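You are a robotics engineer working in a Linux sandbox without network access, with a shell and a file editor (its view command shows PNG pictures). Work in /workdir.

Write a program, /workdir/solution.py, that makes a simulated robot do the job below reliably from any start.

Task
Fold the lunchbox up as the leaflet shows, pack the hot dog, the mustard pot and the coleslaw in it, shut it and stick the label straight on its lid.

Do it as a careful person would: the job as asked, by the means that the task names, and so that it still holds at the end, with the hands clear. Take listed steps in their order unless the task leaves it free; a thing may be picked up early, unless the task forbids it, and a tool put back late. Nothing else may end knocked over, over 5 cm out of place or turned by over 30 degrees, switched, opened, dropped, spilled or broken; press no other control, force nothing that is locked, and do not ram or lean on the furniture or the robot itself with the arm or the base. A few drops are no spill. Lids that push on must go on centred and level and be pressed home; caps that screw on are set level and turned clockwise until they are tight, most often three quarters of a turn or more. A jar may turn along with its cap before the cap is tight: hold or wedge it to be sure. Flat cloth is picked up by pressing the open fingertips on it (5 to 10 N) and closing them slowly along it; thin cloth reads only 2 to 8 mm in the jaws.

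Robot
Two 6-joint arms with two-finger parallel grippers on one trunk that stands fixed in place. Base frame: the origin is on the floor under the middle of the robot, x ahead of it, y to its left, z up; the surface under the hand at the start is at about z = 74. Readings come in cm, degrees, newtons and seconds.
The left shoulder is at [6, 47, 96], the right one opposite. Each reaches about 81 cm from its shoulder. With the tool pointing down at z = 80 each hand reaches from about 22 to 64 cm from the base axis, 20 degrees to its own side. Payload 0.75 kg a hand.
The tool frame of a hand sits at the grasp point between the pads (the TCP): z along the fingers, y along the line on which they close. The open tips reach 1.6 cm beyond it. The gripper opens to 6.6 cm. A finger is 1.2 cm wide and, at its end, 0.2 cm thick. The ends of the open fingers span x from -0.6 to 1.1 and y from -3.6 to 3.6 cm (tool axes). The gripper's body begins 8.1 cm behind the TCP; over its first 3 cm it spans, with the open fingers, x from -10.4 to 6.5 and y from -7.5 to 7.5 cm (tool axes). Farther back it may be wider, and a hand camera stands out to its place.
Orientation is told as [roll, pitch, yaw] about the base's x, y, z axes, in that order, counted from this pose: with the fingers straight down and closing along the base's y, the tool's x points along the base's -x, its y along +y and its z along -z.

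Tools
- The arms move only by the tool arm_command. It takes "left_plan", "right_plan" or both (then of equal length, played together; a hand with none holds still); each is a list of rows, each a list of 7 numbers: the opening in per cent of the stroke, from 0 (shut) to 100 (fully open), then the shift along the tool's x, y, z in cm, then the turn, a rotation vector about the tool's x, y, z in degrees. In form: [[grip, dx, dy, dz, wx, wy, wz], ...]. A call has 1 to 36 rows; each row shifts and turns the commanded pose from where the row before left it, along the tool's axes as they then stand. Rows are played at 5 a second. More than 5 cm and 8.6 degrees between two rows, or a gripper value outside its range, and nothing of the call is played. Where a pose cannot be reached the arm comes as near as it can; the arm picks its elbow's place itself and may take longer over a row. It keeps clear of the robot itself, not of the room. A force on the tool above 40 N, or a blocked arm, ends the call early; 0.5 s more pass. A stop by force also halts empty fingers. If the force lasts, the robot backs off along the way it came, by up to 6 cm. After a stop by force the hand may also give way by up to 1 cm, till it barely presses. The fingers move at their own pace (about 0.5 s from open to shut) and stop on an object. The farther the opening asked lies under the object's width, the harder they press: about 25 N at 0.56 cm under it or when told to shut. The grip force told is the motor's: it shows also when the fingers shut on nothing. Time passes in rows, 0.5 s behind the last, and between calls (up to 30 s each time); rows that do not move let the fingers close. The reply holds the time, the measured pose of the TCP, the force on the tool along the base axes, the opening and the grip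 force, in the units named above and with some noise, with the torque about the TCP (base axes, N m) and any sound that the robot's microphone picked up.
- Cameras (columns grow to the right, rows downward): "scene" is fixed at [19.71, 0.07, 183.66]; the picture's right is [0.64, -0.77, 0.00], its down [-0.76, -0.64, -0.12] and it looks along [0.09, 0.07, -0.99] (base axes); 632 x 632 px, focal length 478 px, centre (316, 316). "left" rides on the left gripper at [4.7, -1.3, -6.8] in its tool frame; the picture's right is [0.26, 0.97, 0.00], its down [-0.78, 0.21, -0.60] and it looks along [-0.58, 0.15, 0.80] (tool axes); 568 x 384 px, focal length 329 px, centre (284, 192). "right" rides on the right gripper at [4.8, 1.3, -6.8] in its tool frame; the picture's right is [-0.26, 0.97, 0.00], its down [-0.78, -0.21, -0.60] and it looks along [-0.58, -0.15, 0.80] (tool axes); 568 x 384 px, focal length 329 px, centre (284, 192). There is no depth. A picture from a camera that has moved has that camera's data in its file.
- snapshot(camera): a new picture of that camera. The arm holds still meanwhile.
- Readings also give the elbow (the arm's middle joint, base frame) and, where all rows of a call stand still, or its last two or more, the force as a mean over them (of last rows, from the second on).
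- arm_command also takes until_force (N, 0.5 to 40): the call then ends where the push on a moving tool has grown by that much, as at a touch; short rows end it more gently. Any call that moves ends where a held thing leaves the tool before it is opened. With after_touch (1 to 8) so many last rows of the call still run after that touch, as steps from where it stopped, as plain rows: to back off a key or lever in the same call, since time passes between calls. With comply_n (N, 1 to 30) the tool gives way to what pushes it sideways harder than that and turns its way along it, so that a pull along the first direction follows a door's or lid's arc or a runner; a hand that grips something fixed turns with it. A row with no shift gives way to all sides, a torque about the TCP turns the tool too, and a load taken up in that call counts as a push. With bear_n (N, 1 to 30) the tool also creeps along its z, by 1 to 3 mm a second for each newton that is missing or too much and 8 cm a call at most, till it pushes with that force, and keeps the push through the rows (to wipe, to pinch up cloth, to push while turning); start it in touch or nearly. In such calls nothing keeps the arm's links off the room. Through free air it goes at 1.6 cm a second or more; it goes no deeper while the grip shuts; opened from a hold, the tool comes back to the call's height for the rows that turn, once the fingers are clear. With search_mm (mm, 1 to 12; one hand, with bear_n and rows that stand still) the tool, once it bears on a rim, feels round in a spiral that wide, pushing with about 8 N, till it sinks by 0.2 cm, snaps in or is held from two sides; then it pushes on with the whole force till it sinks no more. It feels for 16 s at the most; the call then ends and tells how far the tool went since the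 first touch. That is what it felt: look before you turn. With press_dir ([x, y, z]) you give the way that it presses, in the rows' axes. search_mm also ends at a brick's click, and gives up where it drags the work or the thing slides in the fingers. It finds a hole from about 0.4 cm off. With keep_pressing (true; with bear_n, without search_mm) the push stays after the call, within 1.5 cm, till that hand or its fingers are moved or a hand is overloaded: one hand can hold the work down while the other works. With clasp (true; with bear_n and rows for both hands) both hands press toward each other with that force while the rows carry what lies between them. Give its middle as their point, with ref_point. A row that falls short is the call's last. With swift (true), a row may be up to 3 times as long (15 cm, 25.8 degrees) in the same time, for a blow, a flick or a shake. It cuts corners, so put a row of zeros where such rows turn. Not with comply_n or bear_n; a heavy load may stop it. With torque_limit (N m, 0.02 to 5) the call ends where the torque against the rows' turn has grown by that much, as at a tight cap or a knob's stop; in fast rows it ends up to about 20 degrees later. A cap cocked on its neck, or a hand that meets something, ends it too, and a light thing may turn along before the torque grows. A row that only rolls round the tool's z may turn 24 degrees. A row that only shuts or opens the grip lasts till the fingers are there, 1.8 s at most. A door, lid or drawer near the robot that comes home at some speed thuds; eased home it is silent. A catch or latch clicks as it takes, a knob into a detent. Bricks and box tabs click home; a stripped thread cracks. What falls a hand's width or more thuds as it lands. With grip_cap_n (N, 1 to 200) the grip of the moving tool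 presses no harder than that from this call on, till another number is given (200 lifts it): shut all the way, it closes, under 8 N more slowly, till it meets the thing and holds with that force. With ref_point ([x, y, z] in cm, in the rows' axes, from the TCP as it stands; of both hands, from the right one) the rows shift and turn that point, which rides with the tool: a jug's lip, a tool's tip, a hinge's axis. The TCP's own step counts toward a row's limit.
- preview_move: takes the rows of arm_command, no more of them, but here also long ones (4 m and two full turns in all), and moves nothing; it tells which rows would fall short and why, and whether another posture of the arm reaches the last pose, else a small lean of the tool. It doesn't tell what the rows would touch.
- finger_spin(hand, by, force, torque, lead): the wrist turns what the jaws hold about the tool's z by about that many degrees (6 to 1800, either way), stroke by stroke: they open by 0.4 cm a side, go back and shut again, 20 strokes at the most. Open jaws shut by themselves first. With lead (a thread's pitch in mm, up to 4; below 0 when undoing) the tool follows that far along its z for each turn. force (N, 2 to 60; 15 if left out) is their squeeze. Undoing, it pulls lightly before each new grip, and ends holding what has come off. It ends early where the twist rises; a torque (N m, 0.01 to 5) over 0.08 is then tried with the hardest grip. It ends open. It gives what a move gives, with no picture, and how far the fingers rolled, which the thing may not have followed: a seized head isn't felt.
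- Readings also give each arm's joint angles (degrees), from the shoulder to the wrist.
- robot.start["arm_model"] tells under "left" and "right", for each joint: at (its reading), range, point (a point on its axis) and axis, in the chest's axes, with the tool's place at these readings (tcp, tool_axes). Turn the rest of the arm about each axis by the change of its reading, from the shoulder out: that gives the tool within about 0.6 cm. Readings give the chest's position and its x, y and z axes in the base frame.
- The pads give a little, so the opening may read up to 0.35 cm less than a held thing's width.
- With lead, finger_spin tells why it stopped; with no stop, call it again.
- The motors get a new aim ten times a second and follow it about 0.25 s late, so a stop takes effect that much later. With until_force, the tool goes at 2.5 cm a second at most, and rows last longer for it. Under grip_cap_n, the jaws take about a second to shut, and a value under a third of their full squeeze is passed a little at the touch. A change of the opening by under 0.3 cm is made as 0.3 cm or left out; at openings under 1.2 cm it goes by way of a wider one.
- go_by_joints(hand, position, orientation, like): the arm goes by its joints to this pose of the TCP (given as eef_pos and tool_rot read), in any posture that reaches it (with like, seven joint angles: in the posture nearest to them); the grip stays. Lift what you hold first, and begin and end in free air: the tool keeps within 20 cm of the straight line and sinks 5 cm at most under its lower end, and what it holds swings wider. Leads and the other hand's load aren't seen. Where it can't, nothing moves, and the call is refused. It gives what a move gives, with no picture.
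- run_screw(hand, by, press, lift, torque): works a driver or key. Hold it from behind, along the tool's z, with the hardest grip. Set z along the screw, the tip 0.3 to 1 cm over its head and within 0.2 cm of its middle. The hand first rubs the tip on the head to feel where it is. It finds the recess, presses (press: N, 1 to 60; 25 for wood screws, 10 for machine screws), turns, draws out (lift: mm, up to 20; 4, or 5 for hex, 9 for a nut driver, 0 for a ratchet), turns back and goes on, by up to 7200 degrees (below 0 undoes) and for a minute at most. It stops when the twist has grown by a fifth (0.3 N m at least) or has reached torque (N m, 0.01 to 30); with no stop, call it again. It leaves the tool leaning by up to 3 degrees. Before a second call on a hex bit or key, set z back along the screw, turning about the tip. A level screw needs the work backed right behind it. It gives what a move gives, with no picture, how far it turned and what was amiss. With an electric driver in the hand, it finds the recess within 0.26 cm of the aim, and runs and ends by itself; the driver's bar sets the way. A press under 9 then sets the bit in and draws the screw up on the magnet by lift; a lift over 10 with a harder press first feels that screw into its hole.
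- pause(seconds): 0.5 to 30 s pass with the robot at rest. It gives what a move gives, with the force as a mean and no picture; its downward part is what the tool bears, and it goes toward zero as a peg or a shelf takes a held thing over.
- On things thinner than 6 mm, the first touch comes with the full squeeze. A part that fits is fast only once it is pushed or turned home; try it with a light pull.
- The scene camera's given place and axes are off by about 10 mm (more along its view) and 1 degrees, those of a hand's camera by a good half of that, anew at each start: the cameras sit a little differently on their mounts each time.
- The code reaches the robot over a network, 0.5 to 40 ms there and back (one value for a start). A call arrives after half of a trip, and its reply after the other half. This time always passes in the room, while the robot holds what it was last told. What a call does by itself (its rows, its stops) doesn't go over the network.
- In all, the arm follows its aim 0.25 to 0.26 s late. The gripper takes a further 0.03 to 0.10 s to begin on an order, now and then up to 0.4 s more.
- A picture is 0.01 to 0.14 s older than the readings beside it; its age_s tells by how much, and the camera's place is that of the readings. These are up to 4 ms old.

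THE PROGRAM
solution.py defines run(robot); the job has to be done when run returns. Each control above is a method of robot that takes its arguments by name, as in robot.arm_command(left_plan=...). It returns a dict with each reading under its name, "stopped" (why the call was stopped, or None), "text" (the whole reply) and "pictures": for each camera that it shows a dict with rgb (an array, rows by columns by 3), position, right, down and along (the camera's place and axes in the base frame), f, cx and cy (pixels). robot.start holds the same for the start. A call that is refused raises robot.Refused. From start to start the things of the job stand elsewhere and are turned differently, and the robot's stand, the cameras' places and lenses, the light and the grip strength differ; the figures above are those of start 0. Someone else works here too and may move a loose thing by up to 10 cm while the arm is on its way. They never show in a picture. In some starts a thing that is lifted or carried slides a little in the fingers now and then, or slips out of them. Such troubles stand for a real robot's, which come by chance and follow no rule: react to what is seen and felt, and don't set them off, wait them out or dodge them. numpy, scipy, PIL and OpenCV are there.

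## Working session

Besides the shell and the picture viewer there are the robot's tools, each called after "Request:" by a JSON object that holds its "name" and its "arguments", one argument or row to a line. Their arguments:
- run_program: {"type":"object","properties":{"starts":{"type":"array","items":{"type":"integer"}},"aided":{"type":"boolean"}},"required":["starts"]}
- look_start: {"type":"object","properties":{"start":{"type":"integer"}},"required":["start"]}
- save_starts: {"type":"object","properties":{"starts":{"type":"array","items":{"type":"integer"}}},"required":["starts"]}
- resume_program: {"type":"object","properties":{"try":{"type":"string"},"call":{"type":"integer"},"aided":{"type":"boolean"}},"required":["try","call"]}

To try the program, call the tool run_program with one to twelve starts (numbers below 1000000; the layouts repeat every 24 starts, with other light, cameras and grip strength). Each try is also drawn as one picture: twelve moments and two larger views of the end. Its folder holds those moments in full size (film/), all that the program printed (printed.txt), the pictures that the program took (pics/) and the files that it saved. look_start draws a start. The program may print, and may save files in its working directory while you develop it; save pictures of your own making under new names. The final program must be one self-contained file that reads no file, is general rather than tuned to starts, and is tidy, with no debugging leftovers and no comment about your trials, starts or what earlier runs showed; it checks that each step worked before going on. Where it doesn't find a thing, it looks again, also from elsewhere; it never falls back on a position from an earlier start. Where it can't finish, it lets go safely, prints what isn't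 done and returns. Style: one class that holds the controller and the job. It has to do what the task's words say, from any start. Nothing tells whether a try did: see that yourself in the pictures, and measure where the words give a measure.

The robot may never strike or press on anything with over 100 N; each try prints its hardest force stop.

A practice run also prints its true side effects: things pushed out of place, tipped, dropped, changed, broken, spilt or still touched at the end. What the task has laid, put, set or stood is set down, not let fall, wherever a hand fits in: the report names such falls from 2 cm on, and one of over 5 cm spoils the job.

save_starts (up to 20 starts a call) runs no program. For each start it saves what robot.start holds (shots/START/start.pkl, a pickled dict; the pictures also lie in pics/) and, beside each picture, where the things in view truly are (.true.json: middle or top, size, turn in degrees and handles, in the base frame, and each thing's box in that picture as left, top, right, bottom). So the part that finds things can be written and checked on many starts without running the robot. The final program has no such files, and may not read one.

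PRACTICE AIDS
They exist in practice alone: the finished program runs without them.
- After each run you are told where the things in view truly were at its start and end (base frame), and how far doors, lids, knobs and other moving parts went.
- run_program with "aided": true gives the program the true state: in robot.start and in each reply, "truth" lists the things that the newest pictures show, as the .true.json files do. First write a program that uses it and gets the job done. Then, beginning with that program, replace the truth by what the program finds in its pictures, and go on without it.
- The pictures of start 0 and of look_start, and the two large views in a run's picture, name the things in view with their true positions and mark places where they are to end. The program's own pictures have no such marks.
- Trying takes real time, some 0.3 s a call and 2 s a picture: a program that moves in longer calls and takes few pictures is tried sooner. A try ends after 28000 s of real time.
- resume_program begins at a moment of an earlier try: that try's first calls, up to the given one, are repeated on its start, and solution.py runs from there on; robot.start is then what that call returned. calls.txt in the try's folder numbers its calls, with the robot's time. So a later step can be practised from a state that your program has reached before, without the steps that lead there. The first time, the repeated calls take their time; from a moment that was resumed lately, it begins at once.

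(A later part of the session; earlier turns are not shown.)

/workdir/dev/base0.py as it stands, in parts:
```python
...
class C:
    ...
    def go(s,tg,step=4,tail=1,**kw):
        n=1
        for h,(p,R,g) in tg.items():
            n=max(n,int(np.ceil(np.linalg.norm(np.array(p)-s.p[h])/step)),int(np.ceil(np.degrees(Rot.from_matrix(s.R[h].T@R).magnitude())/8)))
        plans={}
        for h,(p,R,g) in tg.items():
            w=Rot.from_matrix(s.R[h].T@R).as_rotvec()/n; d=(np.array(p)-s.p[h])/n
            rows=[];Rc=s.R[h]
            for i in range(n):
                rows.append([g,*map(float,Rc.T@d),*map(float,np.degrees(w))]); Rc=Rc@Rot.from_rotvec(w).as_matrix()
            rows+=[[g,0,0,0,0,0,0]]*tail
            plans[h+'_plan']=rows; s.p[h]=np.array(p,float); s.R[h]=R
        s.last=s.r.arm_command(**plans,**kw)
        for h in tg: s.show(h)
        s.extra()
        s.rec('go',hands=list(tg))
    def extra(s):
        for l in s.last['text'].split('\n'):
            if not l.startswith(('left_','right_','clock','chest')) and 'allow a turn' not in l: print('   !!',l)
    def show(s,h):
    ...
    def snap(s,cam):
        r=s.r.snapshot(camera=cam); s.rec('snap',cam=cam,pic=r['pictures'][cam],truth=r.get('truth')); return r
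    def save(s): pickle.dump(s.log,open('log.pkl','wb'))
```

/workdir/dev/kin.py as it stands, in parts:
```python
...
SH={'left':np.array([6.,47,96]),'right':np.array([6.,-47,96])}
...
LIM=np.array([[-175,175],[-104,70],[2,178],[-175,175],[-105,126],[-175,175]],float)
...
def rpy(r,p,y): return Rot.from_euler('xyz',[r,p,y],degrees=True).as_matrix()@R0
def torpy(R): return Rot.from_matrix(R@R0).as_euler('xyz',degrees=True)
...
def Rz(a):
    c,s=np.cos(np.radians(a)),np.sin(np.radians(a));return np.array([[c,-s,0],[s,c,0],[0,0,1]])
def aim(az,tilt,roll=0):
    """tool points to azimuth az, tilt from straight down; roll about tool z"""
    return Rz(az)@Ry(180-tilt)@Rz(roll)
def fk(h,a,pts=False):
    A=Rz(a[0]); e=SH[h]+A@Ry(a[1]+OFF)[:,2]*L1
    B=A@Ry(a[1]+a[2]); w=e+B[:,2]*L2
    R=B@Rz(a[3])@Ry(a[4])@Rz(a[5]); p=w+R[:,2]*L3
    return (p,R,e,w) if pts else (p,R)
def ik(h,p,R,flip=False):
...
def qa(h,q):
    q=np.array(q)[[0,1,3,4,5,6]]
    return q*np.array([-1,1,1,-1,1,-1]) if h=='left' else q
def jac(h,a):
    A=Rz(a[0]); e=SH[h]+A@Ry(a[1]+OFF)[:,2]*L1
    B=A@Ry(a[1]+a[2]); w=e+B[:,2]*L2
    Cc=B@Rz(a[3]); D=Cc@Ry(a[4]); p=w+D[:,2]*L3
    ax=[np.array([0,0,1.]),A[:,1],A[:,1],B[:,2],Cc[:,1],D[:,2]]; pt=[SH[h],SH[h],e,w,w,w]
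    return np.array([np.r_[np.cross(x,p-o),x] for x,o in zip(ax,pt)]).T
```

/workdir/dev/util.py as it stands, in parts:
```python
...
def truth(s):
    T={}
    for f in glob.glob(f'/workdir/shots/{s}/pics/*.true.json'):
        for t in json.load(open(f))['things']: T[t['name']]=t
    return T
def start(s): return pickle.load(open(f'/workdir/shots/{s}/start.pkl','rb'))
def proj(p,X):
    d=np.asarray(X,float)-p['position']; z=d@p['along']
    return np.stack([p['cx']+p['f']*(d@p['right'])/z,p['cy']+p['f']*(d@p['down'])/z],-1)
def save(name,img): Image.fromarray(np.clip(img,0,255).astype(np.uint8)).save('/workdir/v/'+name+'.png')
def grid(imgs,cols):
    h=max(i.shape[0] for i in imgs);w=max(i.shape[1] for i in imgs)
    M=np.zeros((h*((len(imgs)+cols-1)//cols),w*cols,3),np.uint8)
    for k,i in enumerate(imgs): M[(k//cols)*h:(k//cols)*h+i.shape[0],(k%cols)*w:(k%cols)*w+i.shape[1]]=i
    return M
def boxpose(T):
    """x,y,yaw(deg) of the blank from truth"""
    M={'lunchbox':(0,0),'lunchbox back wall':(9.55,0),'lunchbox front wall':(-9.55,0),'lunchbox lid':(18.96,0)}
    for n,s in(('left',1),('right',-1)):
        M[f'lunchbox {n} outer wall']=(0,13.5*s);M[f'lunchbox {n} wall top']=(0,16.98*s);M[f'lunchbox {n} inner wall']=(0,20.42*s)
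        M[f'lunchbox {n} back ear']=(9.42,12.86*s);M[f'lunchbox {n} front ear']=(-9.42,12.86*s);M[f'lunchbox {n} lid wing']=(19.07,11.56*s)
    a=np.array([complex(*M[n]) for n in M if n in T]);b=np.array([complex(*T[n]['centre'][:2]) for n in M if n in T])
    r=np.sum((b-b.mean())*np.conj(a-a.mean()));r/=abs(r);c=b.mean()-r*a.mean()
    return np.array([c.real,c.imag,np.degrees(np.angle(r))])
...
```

View /workdir/v/a.png

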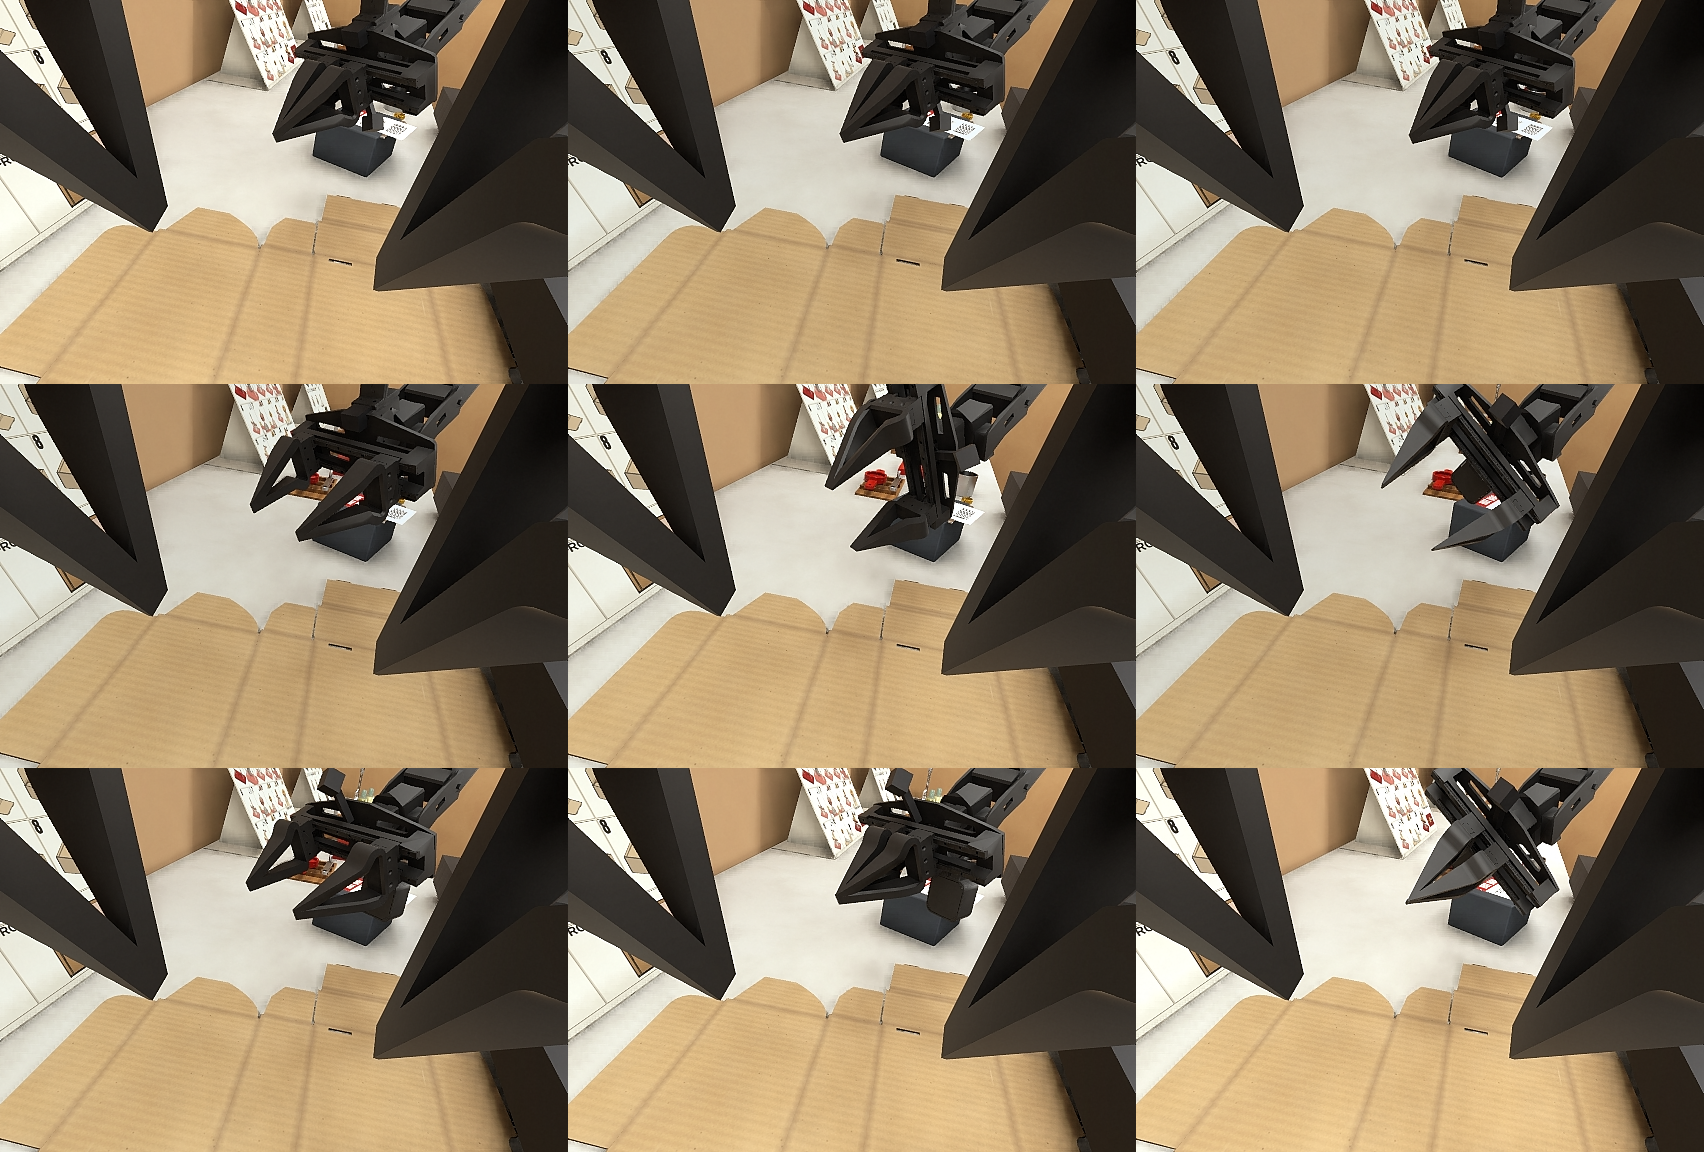

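```bash
cd /workdir/dev && cat >> kin.py <<'EOF'
def grav(h,a):
    p,R,e,w=fk(h,a,True);J=jac(h,a);ax=J[3:].T;pt=[SH[h],SH[h],e,w,w,w]
    ms=[(1,0.8,SH[h]*.3+e*.7),(2,.75,e*.4+w*.6),(5,.9,w+R[:,2]*7-R[:,0]*1.2)]
    return np.array([sum(m*.0981*np.cross(c-pt[j],[0,0,-1])@ax[j] for k,m,c in ms if k>=j) for j in range(6)])
EOF
cat > t5.py <<'EOF'
from util import *
from kin import *
from scipy.optimize import least_squares
log=pickle.load(open('../runs/006_start5/log.pkl','rb'))
G=[l for l in log if l['kind']=='go'][1:92]
for h in SH:
    AM=[ik(h,l['rep'][h+'_eef_pos'],rpy(*l['rep'][h+'_tool_rot'])) for l in G]
    paths=[]
    for l0,l in zip(G,G[1:]):
        S=Rot.from_matrix(l0['R'][h].T@l['R'][h]).as_rotvec()
        A=np.array([ik(h,l0['p'][h]+(l['p'][h]-l0['p'][h])*t,l0['R'][h]@Rot.from_rotvec(S*t).as_matrix()) for t in np.linspace(0,1,6)[1:]])
        paths.append((A,np.array([grav(h,a) for a in A])))
    RES=[]
    for j in range(6):
        def f(v):
            o=[]
            for (A,g),a0,a1 in zip(paths,AM,AM[1:]):
                q=a0[j]
                for a,gg in zip(A[:,j],g[:,j]):
                    c=a+v[0]+v[1]*gg;b=abs(v[2]+v[3]*abs(gg));q=np.clip(q,c-b,c+b)
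                o.append(q+(c-q)*v[4]-a1[j])
            return np.r_[o,v*.05]
        r=least_squares(f,[0,0,.2,.1,.05]);print(h,j,'off,sag,band,bandg,creep',r.x,'rms %.2f'%np.std(r.fun[:-5]),'g',np.percentile([g[-1,j] for A,g in paths],[0,50,100]));RES.append(r.fun[:-5])
    RES=np.array(RES).T
    print('tcp',np.std([jac(h,a)[:3]@np.radians(e) for a,e in zip(AM[1:],RES)],0))
    # force vs joint error
    X=[];Y=[]
    for l,a in zip(G,AM):
        J=jac(h,a);J[:3]/=100;X.append(np.r_[a-ik(h,l['p'][h],l['R'][h]),grav(h,a)[1:3],1]);Y.append(J.T@np.r_[l['rep'][h+'_force'],l['rep'][h+'_torque']])
    X=np.array(X);Y=np.array(Y);K=np.linalg.lstsq(X,Y,rcond=None)[0];print(K.T,np.std(Y-X@K,0))
P=[l['pic']['rgb'] for l in log if l['kind']=='snap' and l['cam']=='right']
l2=pickle.load(open('../runs/005_start5/log.pkl','rb'))
P.append([l['pic']['rgb'] for l in l2 if l['kind']=='snap' and l['cam']=='right'][1])
save('a',grid([cv2.resize((255*(p/255.)**.5).astype(np.uint8),None,fx=1.7,fy=1.7,interpolation=cv2.INTER_CUBIC) for p in P],2))
EOF
python3 t5.py
```

```text
left 0 off,sag,band,bandg,creep [-0.03  0.    0.19  0.   -0.15] rms 0.11 g [0. 0. 0.]
left 1 off,sag,band,bandg,creep [ 0.07  0.16  0.53  0.07 -0.07] rms 0.12 g [4.08 6.13 8.36]
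left 2 off,sag,band,bandg,creep [-0.34  0.21  0.38  0.05 -0.03] rms 0.18 g [2.62 3.65 4.2 ]
left 3 off,sag,band,bandg,creep [ 0.07  0.17  0.18  0.27 -0.01] rms 0.23 g [-0.02  0.26  0.42]
left 4 off,sag,band,bandg,creep [-0.1   0.09  0.49  0.08  0.3 ] rms 0.20 g [-0.43  0.03  0.43]
left 5 off,sag,band,bandg,creep [-0.06  0.09  0.82  2.44  0.74] rms 0.26 g [-0.08 -0.01  0.05]
tcp [0.08 0.07 0.08]
[[ 0.89  0.33 -0.85 -0.16 -0.4  -0.25 -0.02 -0.07  0.38]
 [-0.31  1.34  2.55  0.03  0.43 -0.15 -0.12 -0.8   1.7 ]
 [-1.03 -0.16  5.45 -0.06  1.63 -0.51 -0.06 -1.32  3.28]
 [-0.13  0.04  0.7  -0.05  0.25 -0.05 -0.05 -0.1   0.35]
 [-0.56 -0.82  2.12 -0.04  1.19 -0.22  0.04 -0.59  1.81]
 [-0.06 -0.   -0.01  0.1  -0.    0.09 -0.    0.   -0.  ]] [0.5  0.5  0.98 0.26 0.5  0.04]
right 0 off,sag,band,bandg,creep [-0.02 -0.    0.18  0.    0.04] rms 0.12 g [0. 0. 0.]
right 1 off,sag,band,bandg,creep [0.38 0.12 0.61 0.09 0.03] rms 0.10 g [1.98 6.18 8.3 ]
right 2 off,sag,band,bandg,creep [0.11 0.09 0.54 0.02 0.  ] rms 0.17 g [2.83 3.82 4.13]
right 3 off,sag,band,bandg,creep [-0.13  0.15  5.83 -1.64  0.91] rms 0.29 g [-0.43 -0.16  0.07]
right 4 off,sag,band,bandg,creep [-0.12  0.59  0.57 -0.11  0.4 ] rms 0.20 g [-0.43  0.19  0.45]
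right 5 off,sag,band,bandg,creep [ 0.05 -2.86  0.17  1.68 -0.14] rms 0.32 g [-0.04 -0.    0.07]
tcp [0.06 0.07 0.08]
[[ 1.08 -0.22  0.69  0.05  0.41 -0.15  0.08 -0.   -0.44]
 [ 0.29  1.13  2.42 -0.06  0.3   0.25 -0.26  0.05 -0.41]
 [ 0.45 -0.51  5.05  0.31  1.08  0.81 -0.08 -0.3   0.17]
 [-0.03 -0.01 -0.44  0.02 -0.14  0.05 -0.01  0.06  0.03]
 [ 0.27 -0.82  2.16 -0.08  0.89  0.13 -0.04 -0.02  0.26]
 [-0.03  0.01  0.02  0.11 -0.    0.09 -0.   -0.02  0.07]] [0.41 0.47 0.83 0.21 0.48 0.04]
```

View /workdir/v/a.png

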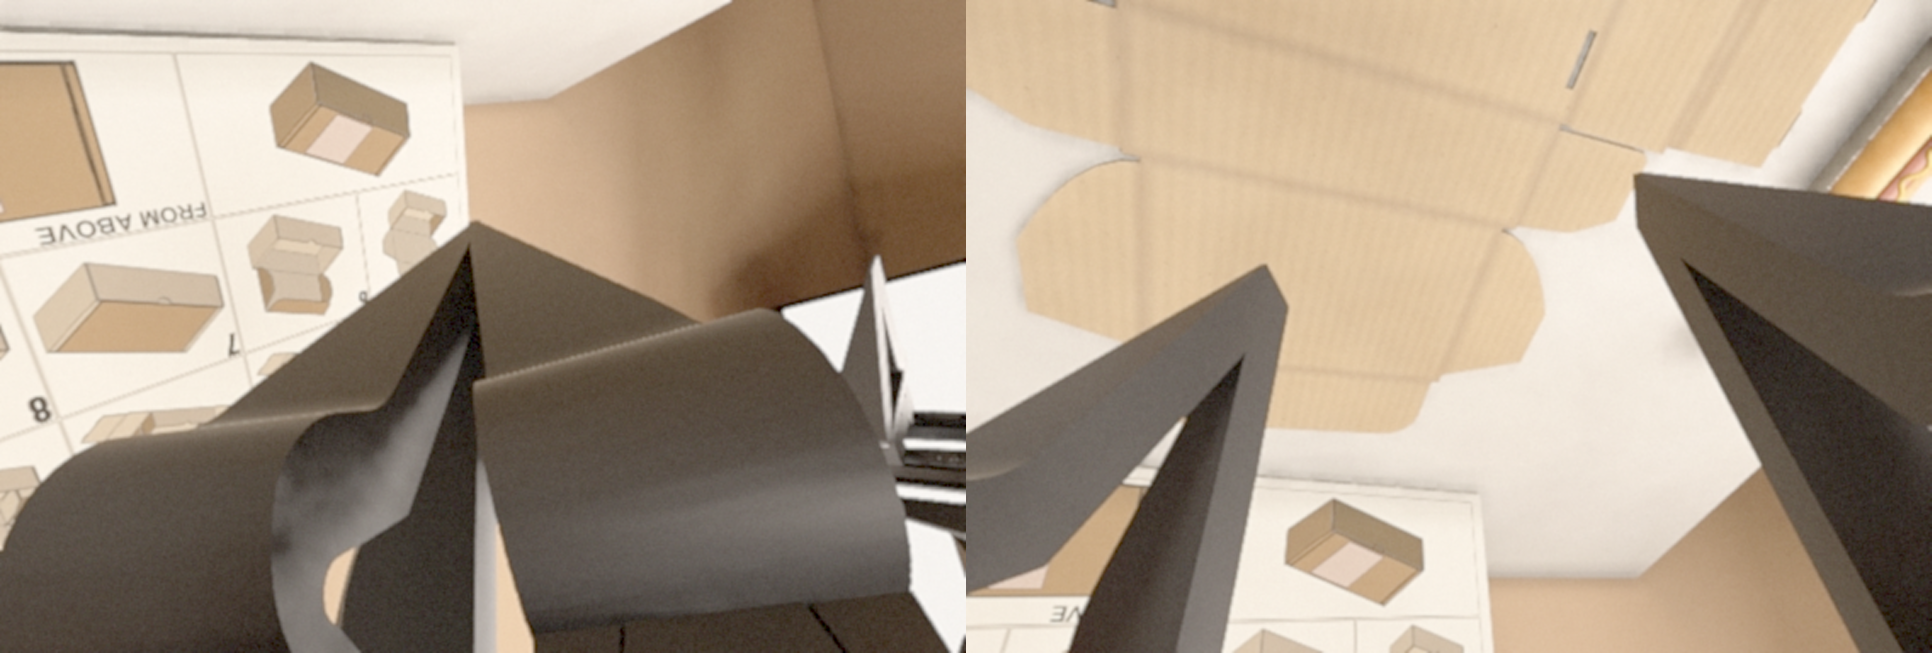

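```bash
cd /workdir && cat > dev/core.py <<'EOF'
import numpy as np
from kin import *
HANDS=('left','right')
SIDE={'left':1,'right':-1}
TABLE=74.0
TIP=np.array([0.4,0,1.6])
STROKE=6.6
def unit(v):
    v=np.asarray(v,float);return v/np.linalg.norm(v)
class Pose:
    """p: middle between the fingertips' ends."""
    def __init__(s,p,R,gap=0.,finger=0,push=(0,0,0)):
        s.R=R;s.gap=gap;s.p=np.asarray(p,float)-finger*R[:,1]*(gap/2+.1);s.push=np.asarray(push,float)
    def moved(s,d=(0,0,0),gap=None,push=None):
        return Pose(s.p+d,s.R,s.gap if gap is None else gap,0,s.push if push is None else push)
    def toward(s,o,t):
        w=Rot.from_matrix(s.R.T@o.R).as_rotvec()
        return Pose(s.p+(o.p-s.p)*t,s.R@Rot.from_rotvec(w*t).as_matrix(),s.gap+(o.gap-s.gap)*t,0,s.push+(o.push-s.push)*t)
    def tip(s,finger): return s.p+finger*s.R[:,1]*(s.gap/2+.1)
class Unreachable(Exception): pass
SOFT=np.array([.45,.3,.2,.7,.7,1.0])   # deg per Nm
class Core:
    def __init__(s,robot):
        s.robot=robot;s.last=robot.start
        s.off={h:np.zeros(6) for h in HANDS}
        s.cmd={h:s.joints(h) for h in HANDS}
        s.want={h:s.joints(h) for h in HANDS}
        s.lead={h:np.zeros(6) for h in HANDS}
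        s.bias={h:np.zeros(6) for h in HANDS}
        s.goal={h:s.pose(h) for h in HANDS}
    def call(s,name,**kw):
        r=getattr(s.robot,name)(**kw)
        if 'left_eef_pos' in r: s.last=r
        return r
    def joints(s,h):
        q=qa(h,s.last[h+'_joint angles']);p,R=fk(h,q)
        return q+np.r_[np.degrees(np.linalg.lstsq(jac(h,q)[:3,:3],s.last[h+'_eef_pos']-p,rcond=.05)[0]),0,0,0]
    def pose(s,h):
        p,R=fk(h,s.joints(h)+s.off[h]);return Pose(p+R@TIP,R,s.last[h+'_finger_gap'])
    def solve(s,h,P):
        a=ik(h,P.p-P.R@TIP,P.R)
        if a is None or a[2]<25: raise Unreachable(f'{h} far {P.p}')
        a=a-s.off[h]
        if np.any(a<LIM[:,0]+3) or np.any(a>LIM[:,1]-3) or a[4]<10: raise Unreachable(f'{h} limit {P.p} {a}')
        return a
    def drive(s,h,P):
        a=s.solve(h,P);g=grav(h,a)
        band=np.array([.17,.55+.08*abs(g[1]),.45+.035*abs(g[2]),.2,.3,.2]);sag=np.array([0,.22+.14*g[1],.12*g[2],.15*g[3],.3*g[4]-.1,0])
        s.lead[h]=np.clip(s.lead[h]+(a-s.want[h])*12,-1,1);s.want[h]=a
        return a+s.lead[h]*band-sag+s.bias[h]+SOFT*(jac(h,a)[:3].T@P.push)/100
    def sync(s,h,P):
        a=s.drive(h,P);p,R=fk(h,a)
        q=a*[-1,1,1,-1,1,-1] if h=='left' else a
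        s.call('go_by_joints',hand=h,position=p.tolist(),orientation=torpy(R).tolist(),like=np.insert(q,2,0).tolist())
        s.cmd[h]=a;s.goal[h]=P.moved(gap=s.goal[h].gap)
    def play(s,tracks,**kw):
        n=max(map(len,tracks.values()))
        for k in range(0,n,36):
            plans={}
            for h,tr in tracks.items():
                rows=[]
                for i in range(k,min(n,k+36)):
                    P=tr[min(i,len(tr)-1)];a=s.drive(h,P);p0,R0_=fk(h,s.cmd[h]);p1,R1=fk(h,a)
                    rows.append([float(np.clip(P.gap/STROKE*100,0,100)),*(R0_.T@(p1-p0)).tolist(),*Rot.from_matrix(R0_.T@R1).as_rotvec(degrees=True).tolist()])
                    s.cmd[h]=a;s.goal[h]=P
                plans[h+'_plan']=rows
            r=s.call('arm_command',**plans,**kw)
            if r['stopped'] or 'out of reach' in r['text']: raise RuntimeError(r['stopped'] or 'reach')
    def move(s,speed=12.,hold=0,left=None,right=None,**kw):
        ways={h:(w if isinstance(w,list) else [w]) for h,w in(('left',left),('right',right)) if w is not None}
        tracks={h:[] for h in ways};at={h:s.goal[h] for h in ways}
        for k in range(max(map(len,ways.values()))):
            to={h:w[min(k,len(w)-1)] for h,w in ways.items()}
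            n=max(int(np.ceil(max(np.linalg.norm(to[h].p-at[h].p)/(speed*.2),np.degrees(Rot.from_matrix(at[h].R.T@to[h].R).magnitude())/4.8,np.linalg.norm(to[h].push-at[h].push)/5,1e-6))) for h in ways)
            for h in ways: tracks[h]+=[at[h].toward(to[h],(i+1)/n) for i in range(n)]
            at=to
        for h in ways: tracks[h]+=[at[h]]*hold
        s.play(tracks,**kw)
    def go(s,h,way,**kw): s.move(**{h:way},**kw)
    def swing(s,left=None,right=None):
        tracks={}
        for h,P in(('left',left),('right',right)):
            if P is None: continue
            a0=s.solve(h,s.goal[h])+s.off[h];a1=s.solve(h,P)+s.off[h]
            F=[fk(h,a0+(a1-a0)*t) for t in np.linspace(0,1,11)]
            n=int(np.ceil(10*max(max(np.linalg.norm(p1-p0)/3,np.degrees(Rot.from_matrix(Ra.T@Rb).magnitude())/5) for (p0,Ra),(p1,Rb) in zip(F,F[1:]))))+1
            tracks[h]=[Pose(p+R@TIP,R,P.gap) for p,R in(fk(h,a0+(a1-a0)*t) for t in np.linspace(0,1,n+1)[1:])]
        s.play(tracks)
    def trim(s,*hands):
        for h in hands: s.bias[h]=np.clip(s.bias[h]+(s.want[h]-s.joints(h))*.8,-1,1)
    def W(s,x,y,z=0.):
        return Rz(s.box[2])@[x,y,z]+[s.box[0],s.box[1],TABLE]
    def A(s,az,tilt,roll=0): return aim(az+s.box[2],tilt,roll)
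EOF
cat > dev/lab.py <<'EOF'
import sys,os,traceback
from util import *
from core import *
AB={'front wall':'F','back wall':'B','lid':'Lid','tuck flap':'T'}
for n,k in(('left','l'),('right','r')):
    AB.update({f'{n} front ear':k+'FE',f'{n} back ear':k+'BE',f'{n} outer wall':k+'O',f'{n} wall top':k+'T',f'{n} inner wall':k+'I',f'{n} lid wing':k+'W'})
class Lab:
    """dev mixin: logs, state for resume"""
    def setup(s,resume=None):
        s.n=0;s.T={};s.shots=[];s.states={}
        if resume:
            st=pickle.load(open(f'/workdir/runs/{resume[0]}/states.pkl','rb'))
            s.__dict__.update(pickle.loads(st[resume[1]]));s.n=resume[1]
            s.states={k:v for k,v in st.items() if k<resume[1]}
        else: s.T={t['name']:t for t in s.robot.start.get('truth',[])}
    def keep(s):
        s.states[s.n]=pickle.dumps({k:({a:b for a,b in v.items() if a!='pictures'} if k=='last' else v) for k,v in s.__dict__.items() if k not in('robot','shots','states')})
    def call(s,name,**kw):
        s.keep()
        r=super().call(name,**kw);s.n+=1
        if name in('arm_command',):
            o=f'[{s.n}] {r["clock"]}'
            for h in HANDS:
                if h+'_plan' in kw:
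                    P=s.pose(h);o+=f' {h[0].upper()} {np.round(P.p,1)} e{P.p-s.goal[h].p} F{np.round(r[h+"_force"])} g{P.gap:.2f}'
            print(o)
            for l in r['text'].split('\n'):
                if not l.startswith(('left_','right_','clock','chest')) and 'allow a turn' not in l: print('   !!',l)
        return r
    def see(s,tag='',cams=('scene','left','right')):
        seen={}
        for c in cams:
            r=s.call('snapshot',camera=c);im=r['pictures'][c]['rgb']
            if c=='scene':
                u=proj(r['pictures'][c],s.W(3,0,3));w=int(r['pictures'][c]['f']*30/np.linalg.norm(r['pictures'][c]['position']-s.W(3,0,3)))
                im=cv2.resize(cv2.getRectSubPix(im,(2*w,2*w),tuple(map(float,u))),(384,384),interpolation=cv2.INTER_CUBIC)
            else: im=im[::-1,::-1]
            im=np.ascontiguousarray(im);cv2.putText(im,f'{s.n} {c[0]} {tag}',(4,18),0,.6,(0,255,0),2);s.shots.append(im)
            seen.update({t['name']:t for t in r.get('truth',[])})
        s.T.update(seen);b=seen.get('lunchbox')
        print(f'  SEE[{s.n}] {tag}:',(b['centre'],b['yaw']+90,b['tilt']) if b else '',' '.join(f"{v}={seen['lunchbox '+k]['now']:.0f}" for k,v in AB.items() if 'lunchbox '+k in seen))
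        return seen
    def finish(s):
        s.keep();pickle.dump(s.states,open('states.pkl','wb'))
        if s.shots:
            rows=[[]]
            for im in s.shots:
                if sum(i.shape[1] for i in rows[-1])+im.shape[1]>1920: rows.append([])
                rows[-1].append(im)
            M=grid([np.hstack(r) for r in rows],1);Image.fromarray(M).save('see.png')
            sc=min(1,(1.3e6/M.shape[0]/M.shape[1])**.5);save('see',cv2.resize(M,None,fx=sc,fy=sc,interpolation=cv2.INTER_AREA))
def lab(cls,robot,fn,resume=None):
    sys.stdout=open('out.txt','w',buffering=1)
    s=cls(robot);s.setup(resume)
    try: fn(s)
    except Exception: print(traceback.format_exc()[-900:])
    s.finish();print('calls',s.n);sys.stdout.close();sys.stdout=sys.__stdout__
    os.system('cp out.txt /workdir/v/out.txt')
class Dev(Lab,Core): pass
EOF
cat > solution.py <<'EOF'
import sys; sys.path.insert(0,'/workdir/dev')
from lab import *
def exp(s):
    s.off={'left':np.array([-0.03,0.91,-0.79,1.4,1.37,0.15]),'right':np.array([-0.53,-0.15,0.09,1.92,-0.35,1.63])}
    s.box=boxpose(truth(5))
    s.sync('left',Pose([32,26,90],aim(-70,30,60),6.6));s.sync('right',Pose([30,-5,90],aim(70,25),6.6))
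    Rr=aim(70,25);Rl=s.A(-90,45,90)
    s.move(right=Pose(s.W(0,-3,2),Rr),left=Pose(s.W(0,24.6,2),Rl,3,-1))
    for z in (1,.6,.3,0,-.3,-.6,-1,-1.5):
        s.move(right=Pose(s.W(0,-3,z+.5),Rr),left=Pose(s.W(0,24.6,z),Rl,3,-1),speed=3,hold=2)
    s.move(left=[Pose(s.W(0,24.6,z),Rl,3,-1) for z in(1,-.3)],speed=3)
    s.see('down')
    for y in(23.6,23,22.4):
        s.move(left=Pose(s.W(0,y,-.3),Rl,3,-1),speed=2)
    s.see('pushed')
    s.move(left=Pose(s.W(0,22.2,1.5),Rl,3,-1),speed=2)
    s.see('lifted')
def run(robot): lab(Dev,robot,exp)
EOF
```

```text
(no output)
```

Request:
{"name": "run_program", "arguments": {
  "starts": [5],
  "aided": true
}}

```text
start 5: the program ran to its end; ended at 5 s after 2 calls; force stops 0; side effects: none; picture: runs/007_start5/film.png
truly, at the start (base frame, cm): lunchbox middle [28.4, 3.4, 74.1], turned -85.0 degrees; hot dog middle [28.0, 33.9, 75.8], turned -180.0 degrees; lunchbox inside top [28.8, 3.4, 74.3], turned -85.0 degrees; mustard pot middle [44.0, 47.1, 75.3], turned 131.0 degrees; coleslaw middle [42.8, 35.3, 75.7], turned 57.0 degrees; label middle [31.0, -33.8, 81.5], turned -111.0 degrees; lunchbox right outer wall middle [29.6, -10.1, 74.1], turned to 0.0 degrees (shut 90.0, open 0.0); lunchbox front wall middle [18.9, 2.6, 74.1], turned to 0.0 degrees (shut 90.0, open 0.0); lunchbox back wall middle [37.9, 4.2, 74.1], turned to -0.0 degrees (shut 90.0, open 0.0); lunchbox right wall top middle [29.9, -13.5, 74.1], turned to 0.0 degrees (shut 90.0, open 0.0); lunchbox right front ear middle [20.1, -10.2, 74.1], turned to -0.0 degrees (shut 90.0, open 0.0); lunchbox right back ear middle [38.9, -8.6, 74.1], turned to 0.0 degrees (shut 90.0, open 0.0); lunchbox left inner wall middle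 [26.6, 23.7, 74.1], turned to 0.0 degrees (shut 90.0, open 0.0); lunchbox right inner wall middle [30.2, -16.9, 74.1], turned to 0.0 degrees (shut 90.0, open 0.0); lunchbox left back ear middle [36.7, 17.0, 74.1], turned to 0.0 degrees (shut 90.0, open 0.0); lunchbox left wall top middle [26.9, 20.3, 74.1], turned to 0.0 degrees (shut 90.0, open 0.0)
truly, at the end (base frame, cm): lunchbox middle [28.4, 3.4, 74.1], turned -85.0 degrees; hot dog middle [28.0, 33.9, 75.8], turned -180.0 degrees; lunchbox inside top [28.8, 3.4, 74.3], turned -85.0 degrees; mustard pot middle [44.0, 47.1, 75.3], turned 131.0 degrees; coleslaw middle [42.8, 35.3, 75.7], turned 57.0 degrees; label middle [31.0, -33.8, 81.5], turned -111.0 degrees; lunchbox right outer wall middle [29.6, -10.1, 74.1], turned to 0.0 degrees (shut 90.0, open 0.0); lunchbox left inner wall middle [26.6, 23.7, 74.1], turned to 0.0 degrees (shut 90.0, open 0.0); lunchbox left wall top middle [26.9, 20.3, 74.1], turned to 0.0 degrees (shut 90.0, open 0.0); lunchbox right wall top middle [29.9, -13.5, 74.1], turned to 0.0 degrees (shut 90.0, open 0.0); lunchbox right back ear middle [38.9, -8.6, 74.1], turned to 0.0 degrees (shut 90.0, open 0.0); lunchbox left outer wall middle [27.2, 16.8, 74.1], turned to 0.0 degrees (shut 90.0, open 0.0); lunchbox left back ear middle [36.7, 17.0, 74.1], turned to 0.0 degrees (shut 90.0, open 0.0); lunchbox right front ear middle [20.1, -10.2, 74.1], turned to -0.0 degrees (shut 90.0, open 0.0); lunchbox right inner wall middle [30.2, -16.9, 74.1], turned to 0.0 degrees (shut 90.0, open 0.0); lunchbox back wall middle [37.9, 4.2, 74.1], turned to -0.0 degrees (shut 90.0, open 0.0)
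truly, parts that move: lunchbox right outer wall turns from 90 (shut) to 0 (open) degrees: 0 at the start, 0 to 0 on the way, 0 at the end; lunchbox front wall turns from 90 (shut) to 0 (open) degrees: 0 at the start, 0 to 0 on the way, 0 at the end; lunchbox back wall turns from 90 (shut) to 0 (open) degrees: -0 at the start, -0 to -0 on the way, -0 at the end; lunchbox right wall top turns from 90 (shut) to 0 (open) degrees: 0 at the start, 0 to 0 on the way, 0 at the end; lunchbox right front ear turns from 90 (shut) to 0 (open) degrees: -0 at the start, -0 to -0 on the way, -0 at the end; lunchbox right back ear turns from 90 (shut) to 0 (open) degrees: 0 at the start, 0 to 0 on the way, 0 at the end; lunchbox left inner wall turns from 90 (shut) to 0 (open) degrees: 0 at the start, 0 to 0 on the way, 0 at the end; lunchbox right inner wall turns from 90 (shut) to 0 (open) degrees: 0 at the start, 0 to 0 on the way, 0 at the end
```

```bash
cat /workdir/v/out.txt
```

```text
         ~~^^^
  File "solution.py", line 8, in exp
    s.move(right=Pose(s.W(0,-3,2),Rr),left=Pose(s.W(0,24.6,2),Rl,3,-1))
    ~~~~~~^^^^^^^^^^^^^^^^^^^^^^^^^^^^^^^^^^^^^^^^^^^^^^^^^^^^^^^^^^^^^
  File "/workdir/dev/core.py", line 78, in move
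    s.play(tracks,**kw)
    ~~~~~~^^^^^^^^^^^^^
  File "/workdir/dev/core.py", line 63, in play
    P=tr[min(i,len(tr)-1)];a=s.drive(h,P);p0,R0_=fk(h,s.cmd[h]);p1,R1=fk(h,a)
                             ~~~~~~~^^^^^
  File "/workdir/dev/core.py", line 47, in drive
    a=s.solve(h,P);g=grav(h,a)
  File "/workdir/dev/core.py", line 44, in solve
    if np.any(a<LIM[:,0]+3) or np.any(a>LIM[:,1]-3) or a[4]<10: raise Unreachable(f'{h} limit {P.p} {a}')
                                                                ^^^^^^^^^^^^^^^^^^^^^^^^^^^^^^^^^^^^^^^^^
core.Unreachable: left limit [29.74 26.31 84.85] [ -22.83   -4.8   148.1   -69.92   29.01 -176.21]

calls 2
```

View /workdir/v/see.png

```text
The path /workdir/v/see.png does not exist. Please provide a valid path.
```

```bash
cd /workdir && cat > dev/dry.py <<'EOF'
"""kinematic dry run of solution.py: python3 dry.py START"""
import sys,os,importlib.util
sys.path.insert(0,'/workdir/dev')
from lab import *
import lab as L
class Fake:
    class Refused(Exception): pass
    def __init__(s,n):
        s.start=start(n);s.start['truth']=list(truth(n).values());s.job=None;s.t=0
    def rep(s):
        j=s.job;r=dict(s.start);r['text']='';r['clock']=round(s.t,1)
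        for h in HANDS:
            a=j.want[h];p,R=fk(h,a);q=a*[-1,1,1,-1,1,-1] if h=='left' else a
            r[h+'_eef_pos']=p;r[h+'_tool_rot']=torpy(R);r[h+'_joint angles']=np.insert(q,2,0);r[h+'_finger_gap']=j.goal[h].gap
        return r
    def arm_command(s,**kw):
        for h in HANDS:
            for row in kw.get(h+'_plan',[]):
                assert np.linalg.norm(row[1:4])<=5 and np.linalg.norm(row[4:])<=8.6,(h,row)
        s.t+=.5+.2*len(kw.get('left_plan') or kw['right_plan']);return s.rep()
    def go_by_joints(s,**kw): return s.rep()
    def pause(s,**kw): return s.rep()
    def snapshot(s,camera): return {'pictures':{camera:s.start['pictures'][camera]},'truth':s.start['truth'],'text':'','stopped':None}
old=Lab.setup
def setup(s,resume=None): s.robot.job=s;old(s,resume);s.dry=True
Lab.setup=setup
Lab.finish=lambda s:None
os.makedirs('/tmp/dry',exist_ok=True);os.chdir('/tmp/dry')
sp=importlib.util.spec_from_file_location('sol','/workdir/solution.py');m=importlib.util.module_from_spec(sp);sp.loader.exec_module(m)
f=Fake(int(sys.argv[1]));m.run(f)
o=open('out.txt').read();print('\n'.join(l for l in o.split('\n') if 'CLEAR' in l));print(o[-700:] if 'File "' in o else f'dry ok, {f.t:.0f} s, '+o.split('\n')[-2])
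EOF
sed -i 's/s.A(-90,45,90)/s.A(-90,45,-90)/; s/Rl,3,-1/Rl,3,1/g; s/aim(-70,30,60)/aim(-70,30,-60)/' solution.py && python3 dev/dry.py 5
```

```text
dry ok, 17 s, calls 25
```

Request:
{"name": "run_program", "arguments": {
  "starts": [5],
  "aided": true
}}

```text
start 5: the program ran to its end; ended at 12 s after 8 calls; force stops 1, the hardest at 40 N; side effects: lunch box is still touched; lunch dog is still touched; picture: runs/008_start5/film.png
truly, at the start (base frame, cm): lunchbox middle [28.4, 3.4, 74.1], turned -85.0 degrees; hot dog middle [28.0, 33.9, 75.8], turned -180.0 degrees; lunchbox inside top [28.8, 3.4, 74.3], turned -85.0 degrees; mustard pot middle [44.0, 47.1, 75.3], turned 131.0 degrees; coleslaw middle [42.8, 35.3, 75.7], turned 57.0 degrees; label middle [31.0, -33.8, 81.5], turned -111.0 degrees; lunchbox right outer wall middle [29.6, -10.1, 74.1], turned to 0.0 degrees (shut 90.0, open 0.0); lunchbox front wall middle [18.9, 2.6, 74.1], turned to 0.0 degrees (shut 90.0, open 0.0); lunchbox back wall middle [37.9, 4.2, 74.1], turned to -0.0 degrees (shut 90.0, open 0.0); lunchbox right wall top middle [29.9, -13.5, 74.1], turned to 0.0 degrees (shut 90.0, open 0.0); lunchbox right front ear middle [20.1, -10.2, 74.1], turned to -0.0 degrees (shut 90.0, open 0.0); lunchbox right back ear middle [38.9, -8.6, 74.1], turned to 0.0 degrees (shut 90.0, open 0.0); lunchbox left inner wall middle [26.6, 23.7, 74.1], turned to 0.0 degrees (shut 90.0, open 0.0); lunchbox right inner wall middle [30.2, -16.9, 74.1], turned to 0.0 degrees (shut 90.0, open 0.0); lunchbox left back ear middle [36.7, 17.0, 74.1], turned to 0.0 degrees (shut 90.0, open 0.0); lunchbox left wall top middle [26.9, 20.3, 74.1], turned to 0.0 degrees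 (shut 90.0, open 0.0)
truly, at the end (base frame, cm): lunchbox middle [28.5, 3.5, 74.1], turned -85.0 degrees; hot dog middle [28.1, 33.9, 75.7], turned -180.0 degrees; lunchbox inside top [28.9, 3.6, 74.3], turned -85.0 degrees; mustard pot middle [44.0, 47.1, 75.3], turned 131.0 degrees; coleslaw middle [42.8, 35.3, 75.7], turned 57.0 degrees; label middle [31.0, -33.8, 81.5], turned -111.0 degrees; lunchbox left inner wall middle [26.7, 23.9, 74.1], turned to -0.0 degrees (shut 90.0, open 0.0); lunchbox left wall top middle [27.0, 20.4, 74.1], turned to -0.0 degrees (shut 90.0, open 0.0); lunchbox front wall middle [19.0, 2.7, 74.2], turned to 0.0 degrees (shut 90.0, open 0.0); lunchbox right outer wall middle [29.6, -9.9, 74.1], turned to 0.0 degrees (shut 90.0, open 0.0); lunchbox back wall middle [38.0, 4.3, 74.1], turned to -0.0 degrees (shut 90.0, open 0.0); lunchbox left outer wall middle [27.3, 17.0, 74.1], turned to 0.0 degrees (shut 90.0, open 0.0); lunchbox right front ear middle [20.2, -10.1, 74.2], turned to 0.0 degrees (shut 90.0, open 0.0); lunchbox right back ear middle [39.0, -8.5, 74.1], turned to 0.0 degrees (shut 90.0, open 0.0); lunchbox right wall top middle [29.9, -13.4, 74.2], turned to -0.0 degrees (shut 90.0, open 0.0); lunchbox left back ear middle [36.8, 17.1, 74.2], turned to 0.0 degrees (shut 90.0, open 0.0)
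truly, parts that move: lunchbox right outer wall turns from 90 (shut) to 0 (open) degrees: 0 at the start, 0 to 0 on the way, 0 at the end; lunchbox front wall turns from 90 (shut) to 0 (open) degrees: 0 at the start, 0 to 0 on the way, 0 at the end; lunchbox back wall turns from 90 (shut) to 0 (open) degrees: -0 at the start, -0 to -0 on the way, -0 at the end; lunchbox right wall top turns from 90 (shut) to 0 (open) degrees: 0 at the start, 0 to 0 on the way, -0 at the end; lunchbox right front ear turns from 90 (shut) to 0 (open) degrees: -0 at the start, -0 to -0 on the way, 0 at the end; lunchbox right back ear turns from 90 (shut) to 0 (open) degrees: 0 at the start, 0 to 0 on the way, 0 at the end; lunchbox left inner wall turns from 90 (shut) to 0 (open) degrees: 0 at the start, 0 to 0 on the way, -0 at the end; lunchbox right inner wall turns from 90 (shut) to 0 (open) degrees: 0 at the start, 0 to 0 on the way, 0 at the end
```

```bash
cat /workdir/v/out.txt
```

```text
[3] 6.0 L [26.3 26.8 77.3] e[-0.11 -0.01  0.17] F[ 5. -2.  4.] g3.04 R [28.6  0.5 76. ] e[-0.02  0.08  0.01] F[ -5. -11.   4.] g0.00
[4] 7.3 L [26.4 26.7 76.3] e[-0.   -0.08  0.18] F[-8.  3. 13.] g2.92 R [28.7  0.6 75.5] e[ 0.02  0.23 -0.04] F[ -4. -10.   4.] g0.00
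[5] 8.5 L [26.5 26.6 76.2] e[ 0.11 -0.17  0.44] F[-9.  2. 20.] g2.78 R [28.6  0.6 75.1] e[-0.1   0.18 -0.01] F[-5. -9.  4.] g0.00
[6] 9.6 L [26.5 26.5 76.1] e[ 0.17 -0.28  0.65] F[-11.   3.  26.] g2.71 R [28.6  0.6 74.8] e[-0.09  0.21  0.  ] F[-4. -8.  4.] g0.00
[7] 10.8 L [26.6 26.4 76. ] e[ 0.27 -0.34  0.86] F[-13.   3.  32.] g2.62 R [28.6  0.6 74.5] e[-0.08  0.21  0.04] F[-4. -9.  5.] g0.00
[8] 12.0 L [26.7 26.3 76. ] e[ 0.3  -0.45  1.22] F[-1. -1.  7.] g2.77 R [28.7  0.8 74.6] e[-0.01  0.36  0.35] F[2. 2. 2.] g0.00
   !! stops so far: 1, the hardest at 40 N
   !! stopped in row 3 (left hand): the force on the tool passed its limit at 40 N (the readings are from after the stop); the commanded pose is now the measured one
Traceback (most recent call last):
  File "/workdir/dev/lab.py", line 55, in lab
    try: fn(s)
         ~~^^^
  File "solution.py", line 10, in exp
    s.move(right=Pose(s.W(0,-3,z+.5),Rr),left=Pose(s.W(0,24.6,z),Rl,3,1),speed=3,hold=2)
    ~~~~~~^^^^^^^^^^^^^^^^^^^^^^^^^^^^^^^^^^^^^^^^^^^^^^^^^^^^^^^^^^^^^^^^^^^^^^^^^^^^^^
  File "/workdir/dev/core.py", line 78, in move
    s.play(tracks,**kw)
    ~~~~~~^^^^^^^^^^^^^
  File "/workdir/dev/core.py", line 68, in play
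    if r['stopped'] or 'out of reach' in r['text']: raise RuntimeError(r['stopped'] or 'reach')
                                                    ^^^^^^^^^^^^^^^^^^^^^^^^^^^^^^^^^^^^^^^^^^^
RuntimeError: stopped in row 3 (left hand): the force on the tool passed its limit at 40 N (the readings are from after the stop); the commanded pose is now the measured one

calls 8
```

View /workdir/v/see.png

```text
The path /workdir/v/see.png does not exist. Please provide a valid path.
```

```bash
cd /workdir && cat > solution.py <<'EOF'
import sys; sys.path.insert(0,'/workdir/dev')
from lab import *
def exp(s):
    s.off={'left':np.array([-0.03,0.91,-0.79,1.4,1.37,0.15]),'right':np.array([-0.53,-0.15,0.09,1.92,-0.35,1.63])}
    s.box=boxpose(truth(5))
    Rl=aim(-70,25);Rr=s.A(90,25,90)
    s.sync('right',Pose([30,-20,90],Rr,6.6));s.sync('left',Pose([30,8,90],Rl,6.6))
    s.move(left=Pose(s.W(0,3,2),Rl),right=Pose(s.W(0,-24.6,2),Rr,3,-1))
    for z in (.6,.3,0,-.3):
        s.move(left=Pose(s.W(0,3,z+.3),Rl),right=Pose(s.W(0,-24.6,z),Rr,3,-1),speed=3,hold=2)
    s.move(right=Pose(s.W(0,-24.6,-.15),Rr,3,-1),speed=3)
    for y in(23.8,23.4,23.1,22.8):
        s.move(right=Pose(s.W(0,-y,-.15),Rr,3,-1),speed=2)
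    s.see('pushed')
    s.move(right=Pose(s.W(0,-22.7,1.5),Rr,3,-1),speed=2)
    s.see('lifted')
def run(robot): lab(Dev,robot,exp)
EOF
python3 dev/dry.py 5
```

```text
"/workdir/dev/core.py", line 78, in move
    s.play(tracks,**kw)
    ~~~~~~^^^^^^^^^^^^^
  File "/workdir/dev/core.py", line 63, in play
    P=tr[min(i,len(tr)-1)];a=s.drive(h,P);p0,R0_=fk(h,s.cmd[h]);p1,R1=fk(h,a)
                             ~~~~~~~^^^^^
  File "/workdir/dev/core.py", line 47, in drive
    a=s.solve(h,P);g=grav(h,a)
  File "/workdir/dev/core.py", line 44, in solve
    if np.any(a<LIM[:,0]+3) or np.any(a>LIM[:,1]-3) or a[4]<10: raise Unreachable(f'{h} limit {P.p} {a}')
                                                                ^^^^^^^^^^^^^^^^^^^^^^^^^^^^^^^^^^^^^^^^^
core.Unreachable: left limit [28.14  6.38 74.3 ] [-59.38  30.02 115.13 -25.33   9.67  33.01]

calls 5
```

Request:
{"name": "run_program", "arguments": {
  "starts": [5],
  "aided": true
}}

```text
start 5: the program ran to its end; ended at 8 s after 4 calls; force stops 1, the hardest at 51 N; side effects: lunch label is still touched; picture: runs/009_start5/film.png
truly, at the start (base frame, cm): lunchbox middle [28.4, 3.4, 74.1], turned -85.0 degrees; hot dog middle [28.0, 33.9, 75.8], turned -180.0 degrees; lunchbox inside top [28.8, 3.4, 74.3], turned -85.0 degrees; mustard pot middle [44.0, 47.1, 75.3], turned 131.0 degrees; coleslaw middle [42.8, 35.3, 75.7], turned 57.0 degrees; label middle [31.0, -33.8, 81.5], turned -111.0 degrees; lunchbox right outer wall middle [29.6, -10.1, 74.1], turned to 0.0 degrees (shut 90.0, open 0.0); lunchbox front wall middle [18.9, 2.6, 74.1], turned to 0.0 degrees (shut 90.0, open 0.0); lunchbox back wall middle [37.9, 4.2, 74.1], turned to -0.0 degrees (shut 90.0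, open 0.0); lunchbox right wall top middle [29.9, -13.5, 74.1], turned to 0.0 degrees (shut 90.0, open 0.0); lunchbox right front ear middle [20.1, -10.2, 74.1], turned to -0.0 degrees (shut 90.0, open 0.0); lunchbox right back ear middle [38.9, -8.6, 74.1], turned to 0.0 degrees (shut 90.0, open 0.0); lunchbox left inner wall middle [26.6, 23.7, 74.1], turned to 0.0 degrees (shut 90.0, open 0.0); lunchbox right inner wall middle [30.2, -16.9, 74.1], turned to 0.0 degrees (shut 90.0, open 0.0); lunchbox left back ear middle [36.7, 17.0, 74.1], turned to 0.0 degrees (shut 90.0, open 0.0); lunchbox left wall top middle [26.9, 20.3, 74.1], turned to 0.0 degrees (shut 90.0, open 0.0)
truly, at the end (base frame, cm): lunchbox middle [28.4, 3.4, 74.1], turned -85.0 degrees; hot dog middle [28.0, 33.9, 75.8], turned -180.0 degrees; lunchbox inside top [28.8, 3.4, 74.3], turned -85.0 degrees; mustard pot middle [44.0, 47.1, 75.3], turned 131.0 degrees; coleslaw middle [42.8, 35.3, 75.7], turned 57.0 degrees; label middle [31.0, -33.8, 81.5], turned -111.0 degrees; lunchbox right inner wall middle [30.2, -16.9, 74.1], turned to 0.0 degrees (shut 90.0, open 0.0); lunchbox right wall top middle [29.9, -13.5, 74.1], turned to 0.0 degrees (shut 90.0, open 0.0); lunchbox left outer wall middle [27.2, 16.8, 74.1], turned to 0.0 degrees (shut 90.0, open 0.0); lunchbox front wall middle [18.9, 2.6, 74.1], turned to 0.0 degrees (shut 90.0, open 0.0); lunchbox back wall middle [37.9, 4.2, 74.1], turned to -0.0 degrees (shut 90.0, open 0.0); lunchbox right outer wall middle [29.6, -10.1, 74.1], turned to 0.0 degrees (shut 90.0, open 0.0); lunchbox left front ear middle [17.9, 15.4, 74.1], turned to -0.0 degrees (shut 90.0, open 0.0); lunchbox left back ear middle [36.7, 17.0, 74.1], turned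 to 0.0 degrees (shut 90.0, open 0.0); lunchbox left wall top middle [26.9, 20.3, 74.1], turned to 0.0 degrees (shut 90.0, open 0.0); lunchbox right back ear middle [38.9, -8.6, 74.1], turned to 0.0 degrees (shut 90.0, open 0.0)
truly, parts that move: lunchbox right outer wall turns from 90 (shut) to 0 (open) degrees: 0 at the start, 0 to 0 on the way, 0 at the end; lunchbox front wall turns from 90 (shut) to 0 (open) degrees: 0 at the start, 0 to 0 on the way, 0 at the end; lunchbox back wall turns from 90 (shut) to 0 (open) degrees: -0 at the start, -0 to -0 on the way, -0 at the end; lunchbox right wall top turns from 90 (shut) to 0 (open) degrees: 0 at the start, 0 to 0 on the way, 0 at the end; lunchbox right front ear turns from 90 (shut) to 0 (open) degrees: -0 at the start, -0 to -0 on the way, -0 at the end; lunchbox right back ear turns from 90 (shut) to 0 (open) degrees: 0 at the start, 0 to 0 on the way, 0 at the end; lunchbox left inner wall turns from 90 (shut) to 0 (open) degrees: 0 at the start, 0 to 0 on the way, 0 at the end; lunchbox right inner wall turns from 90 (shut) to 0 (open) degrees: 0 at the start, 0 to 0 on the way, 0 at the end
```

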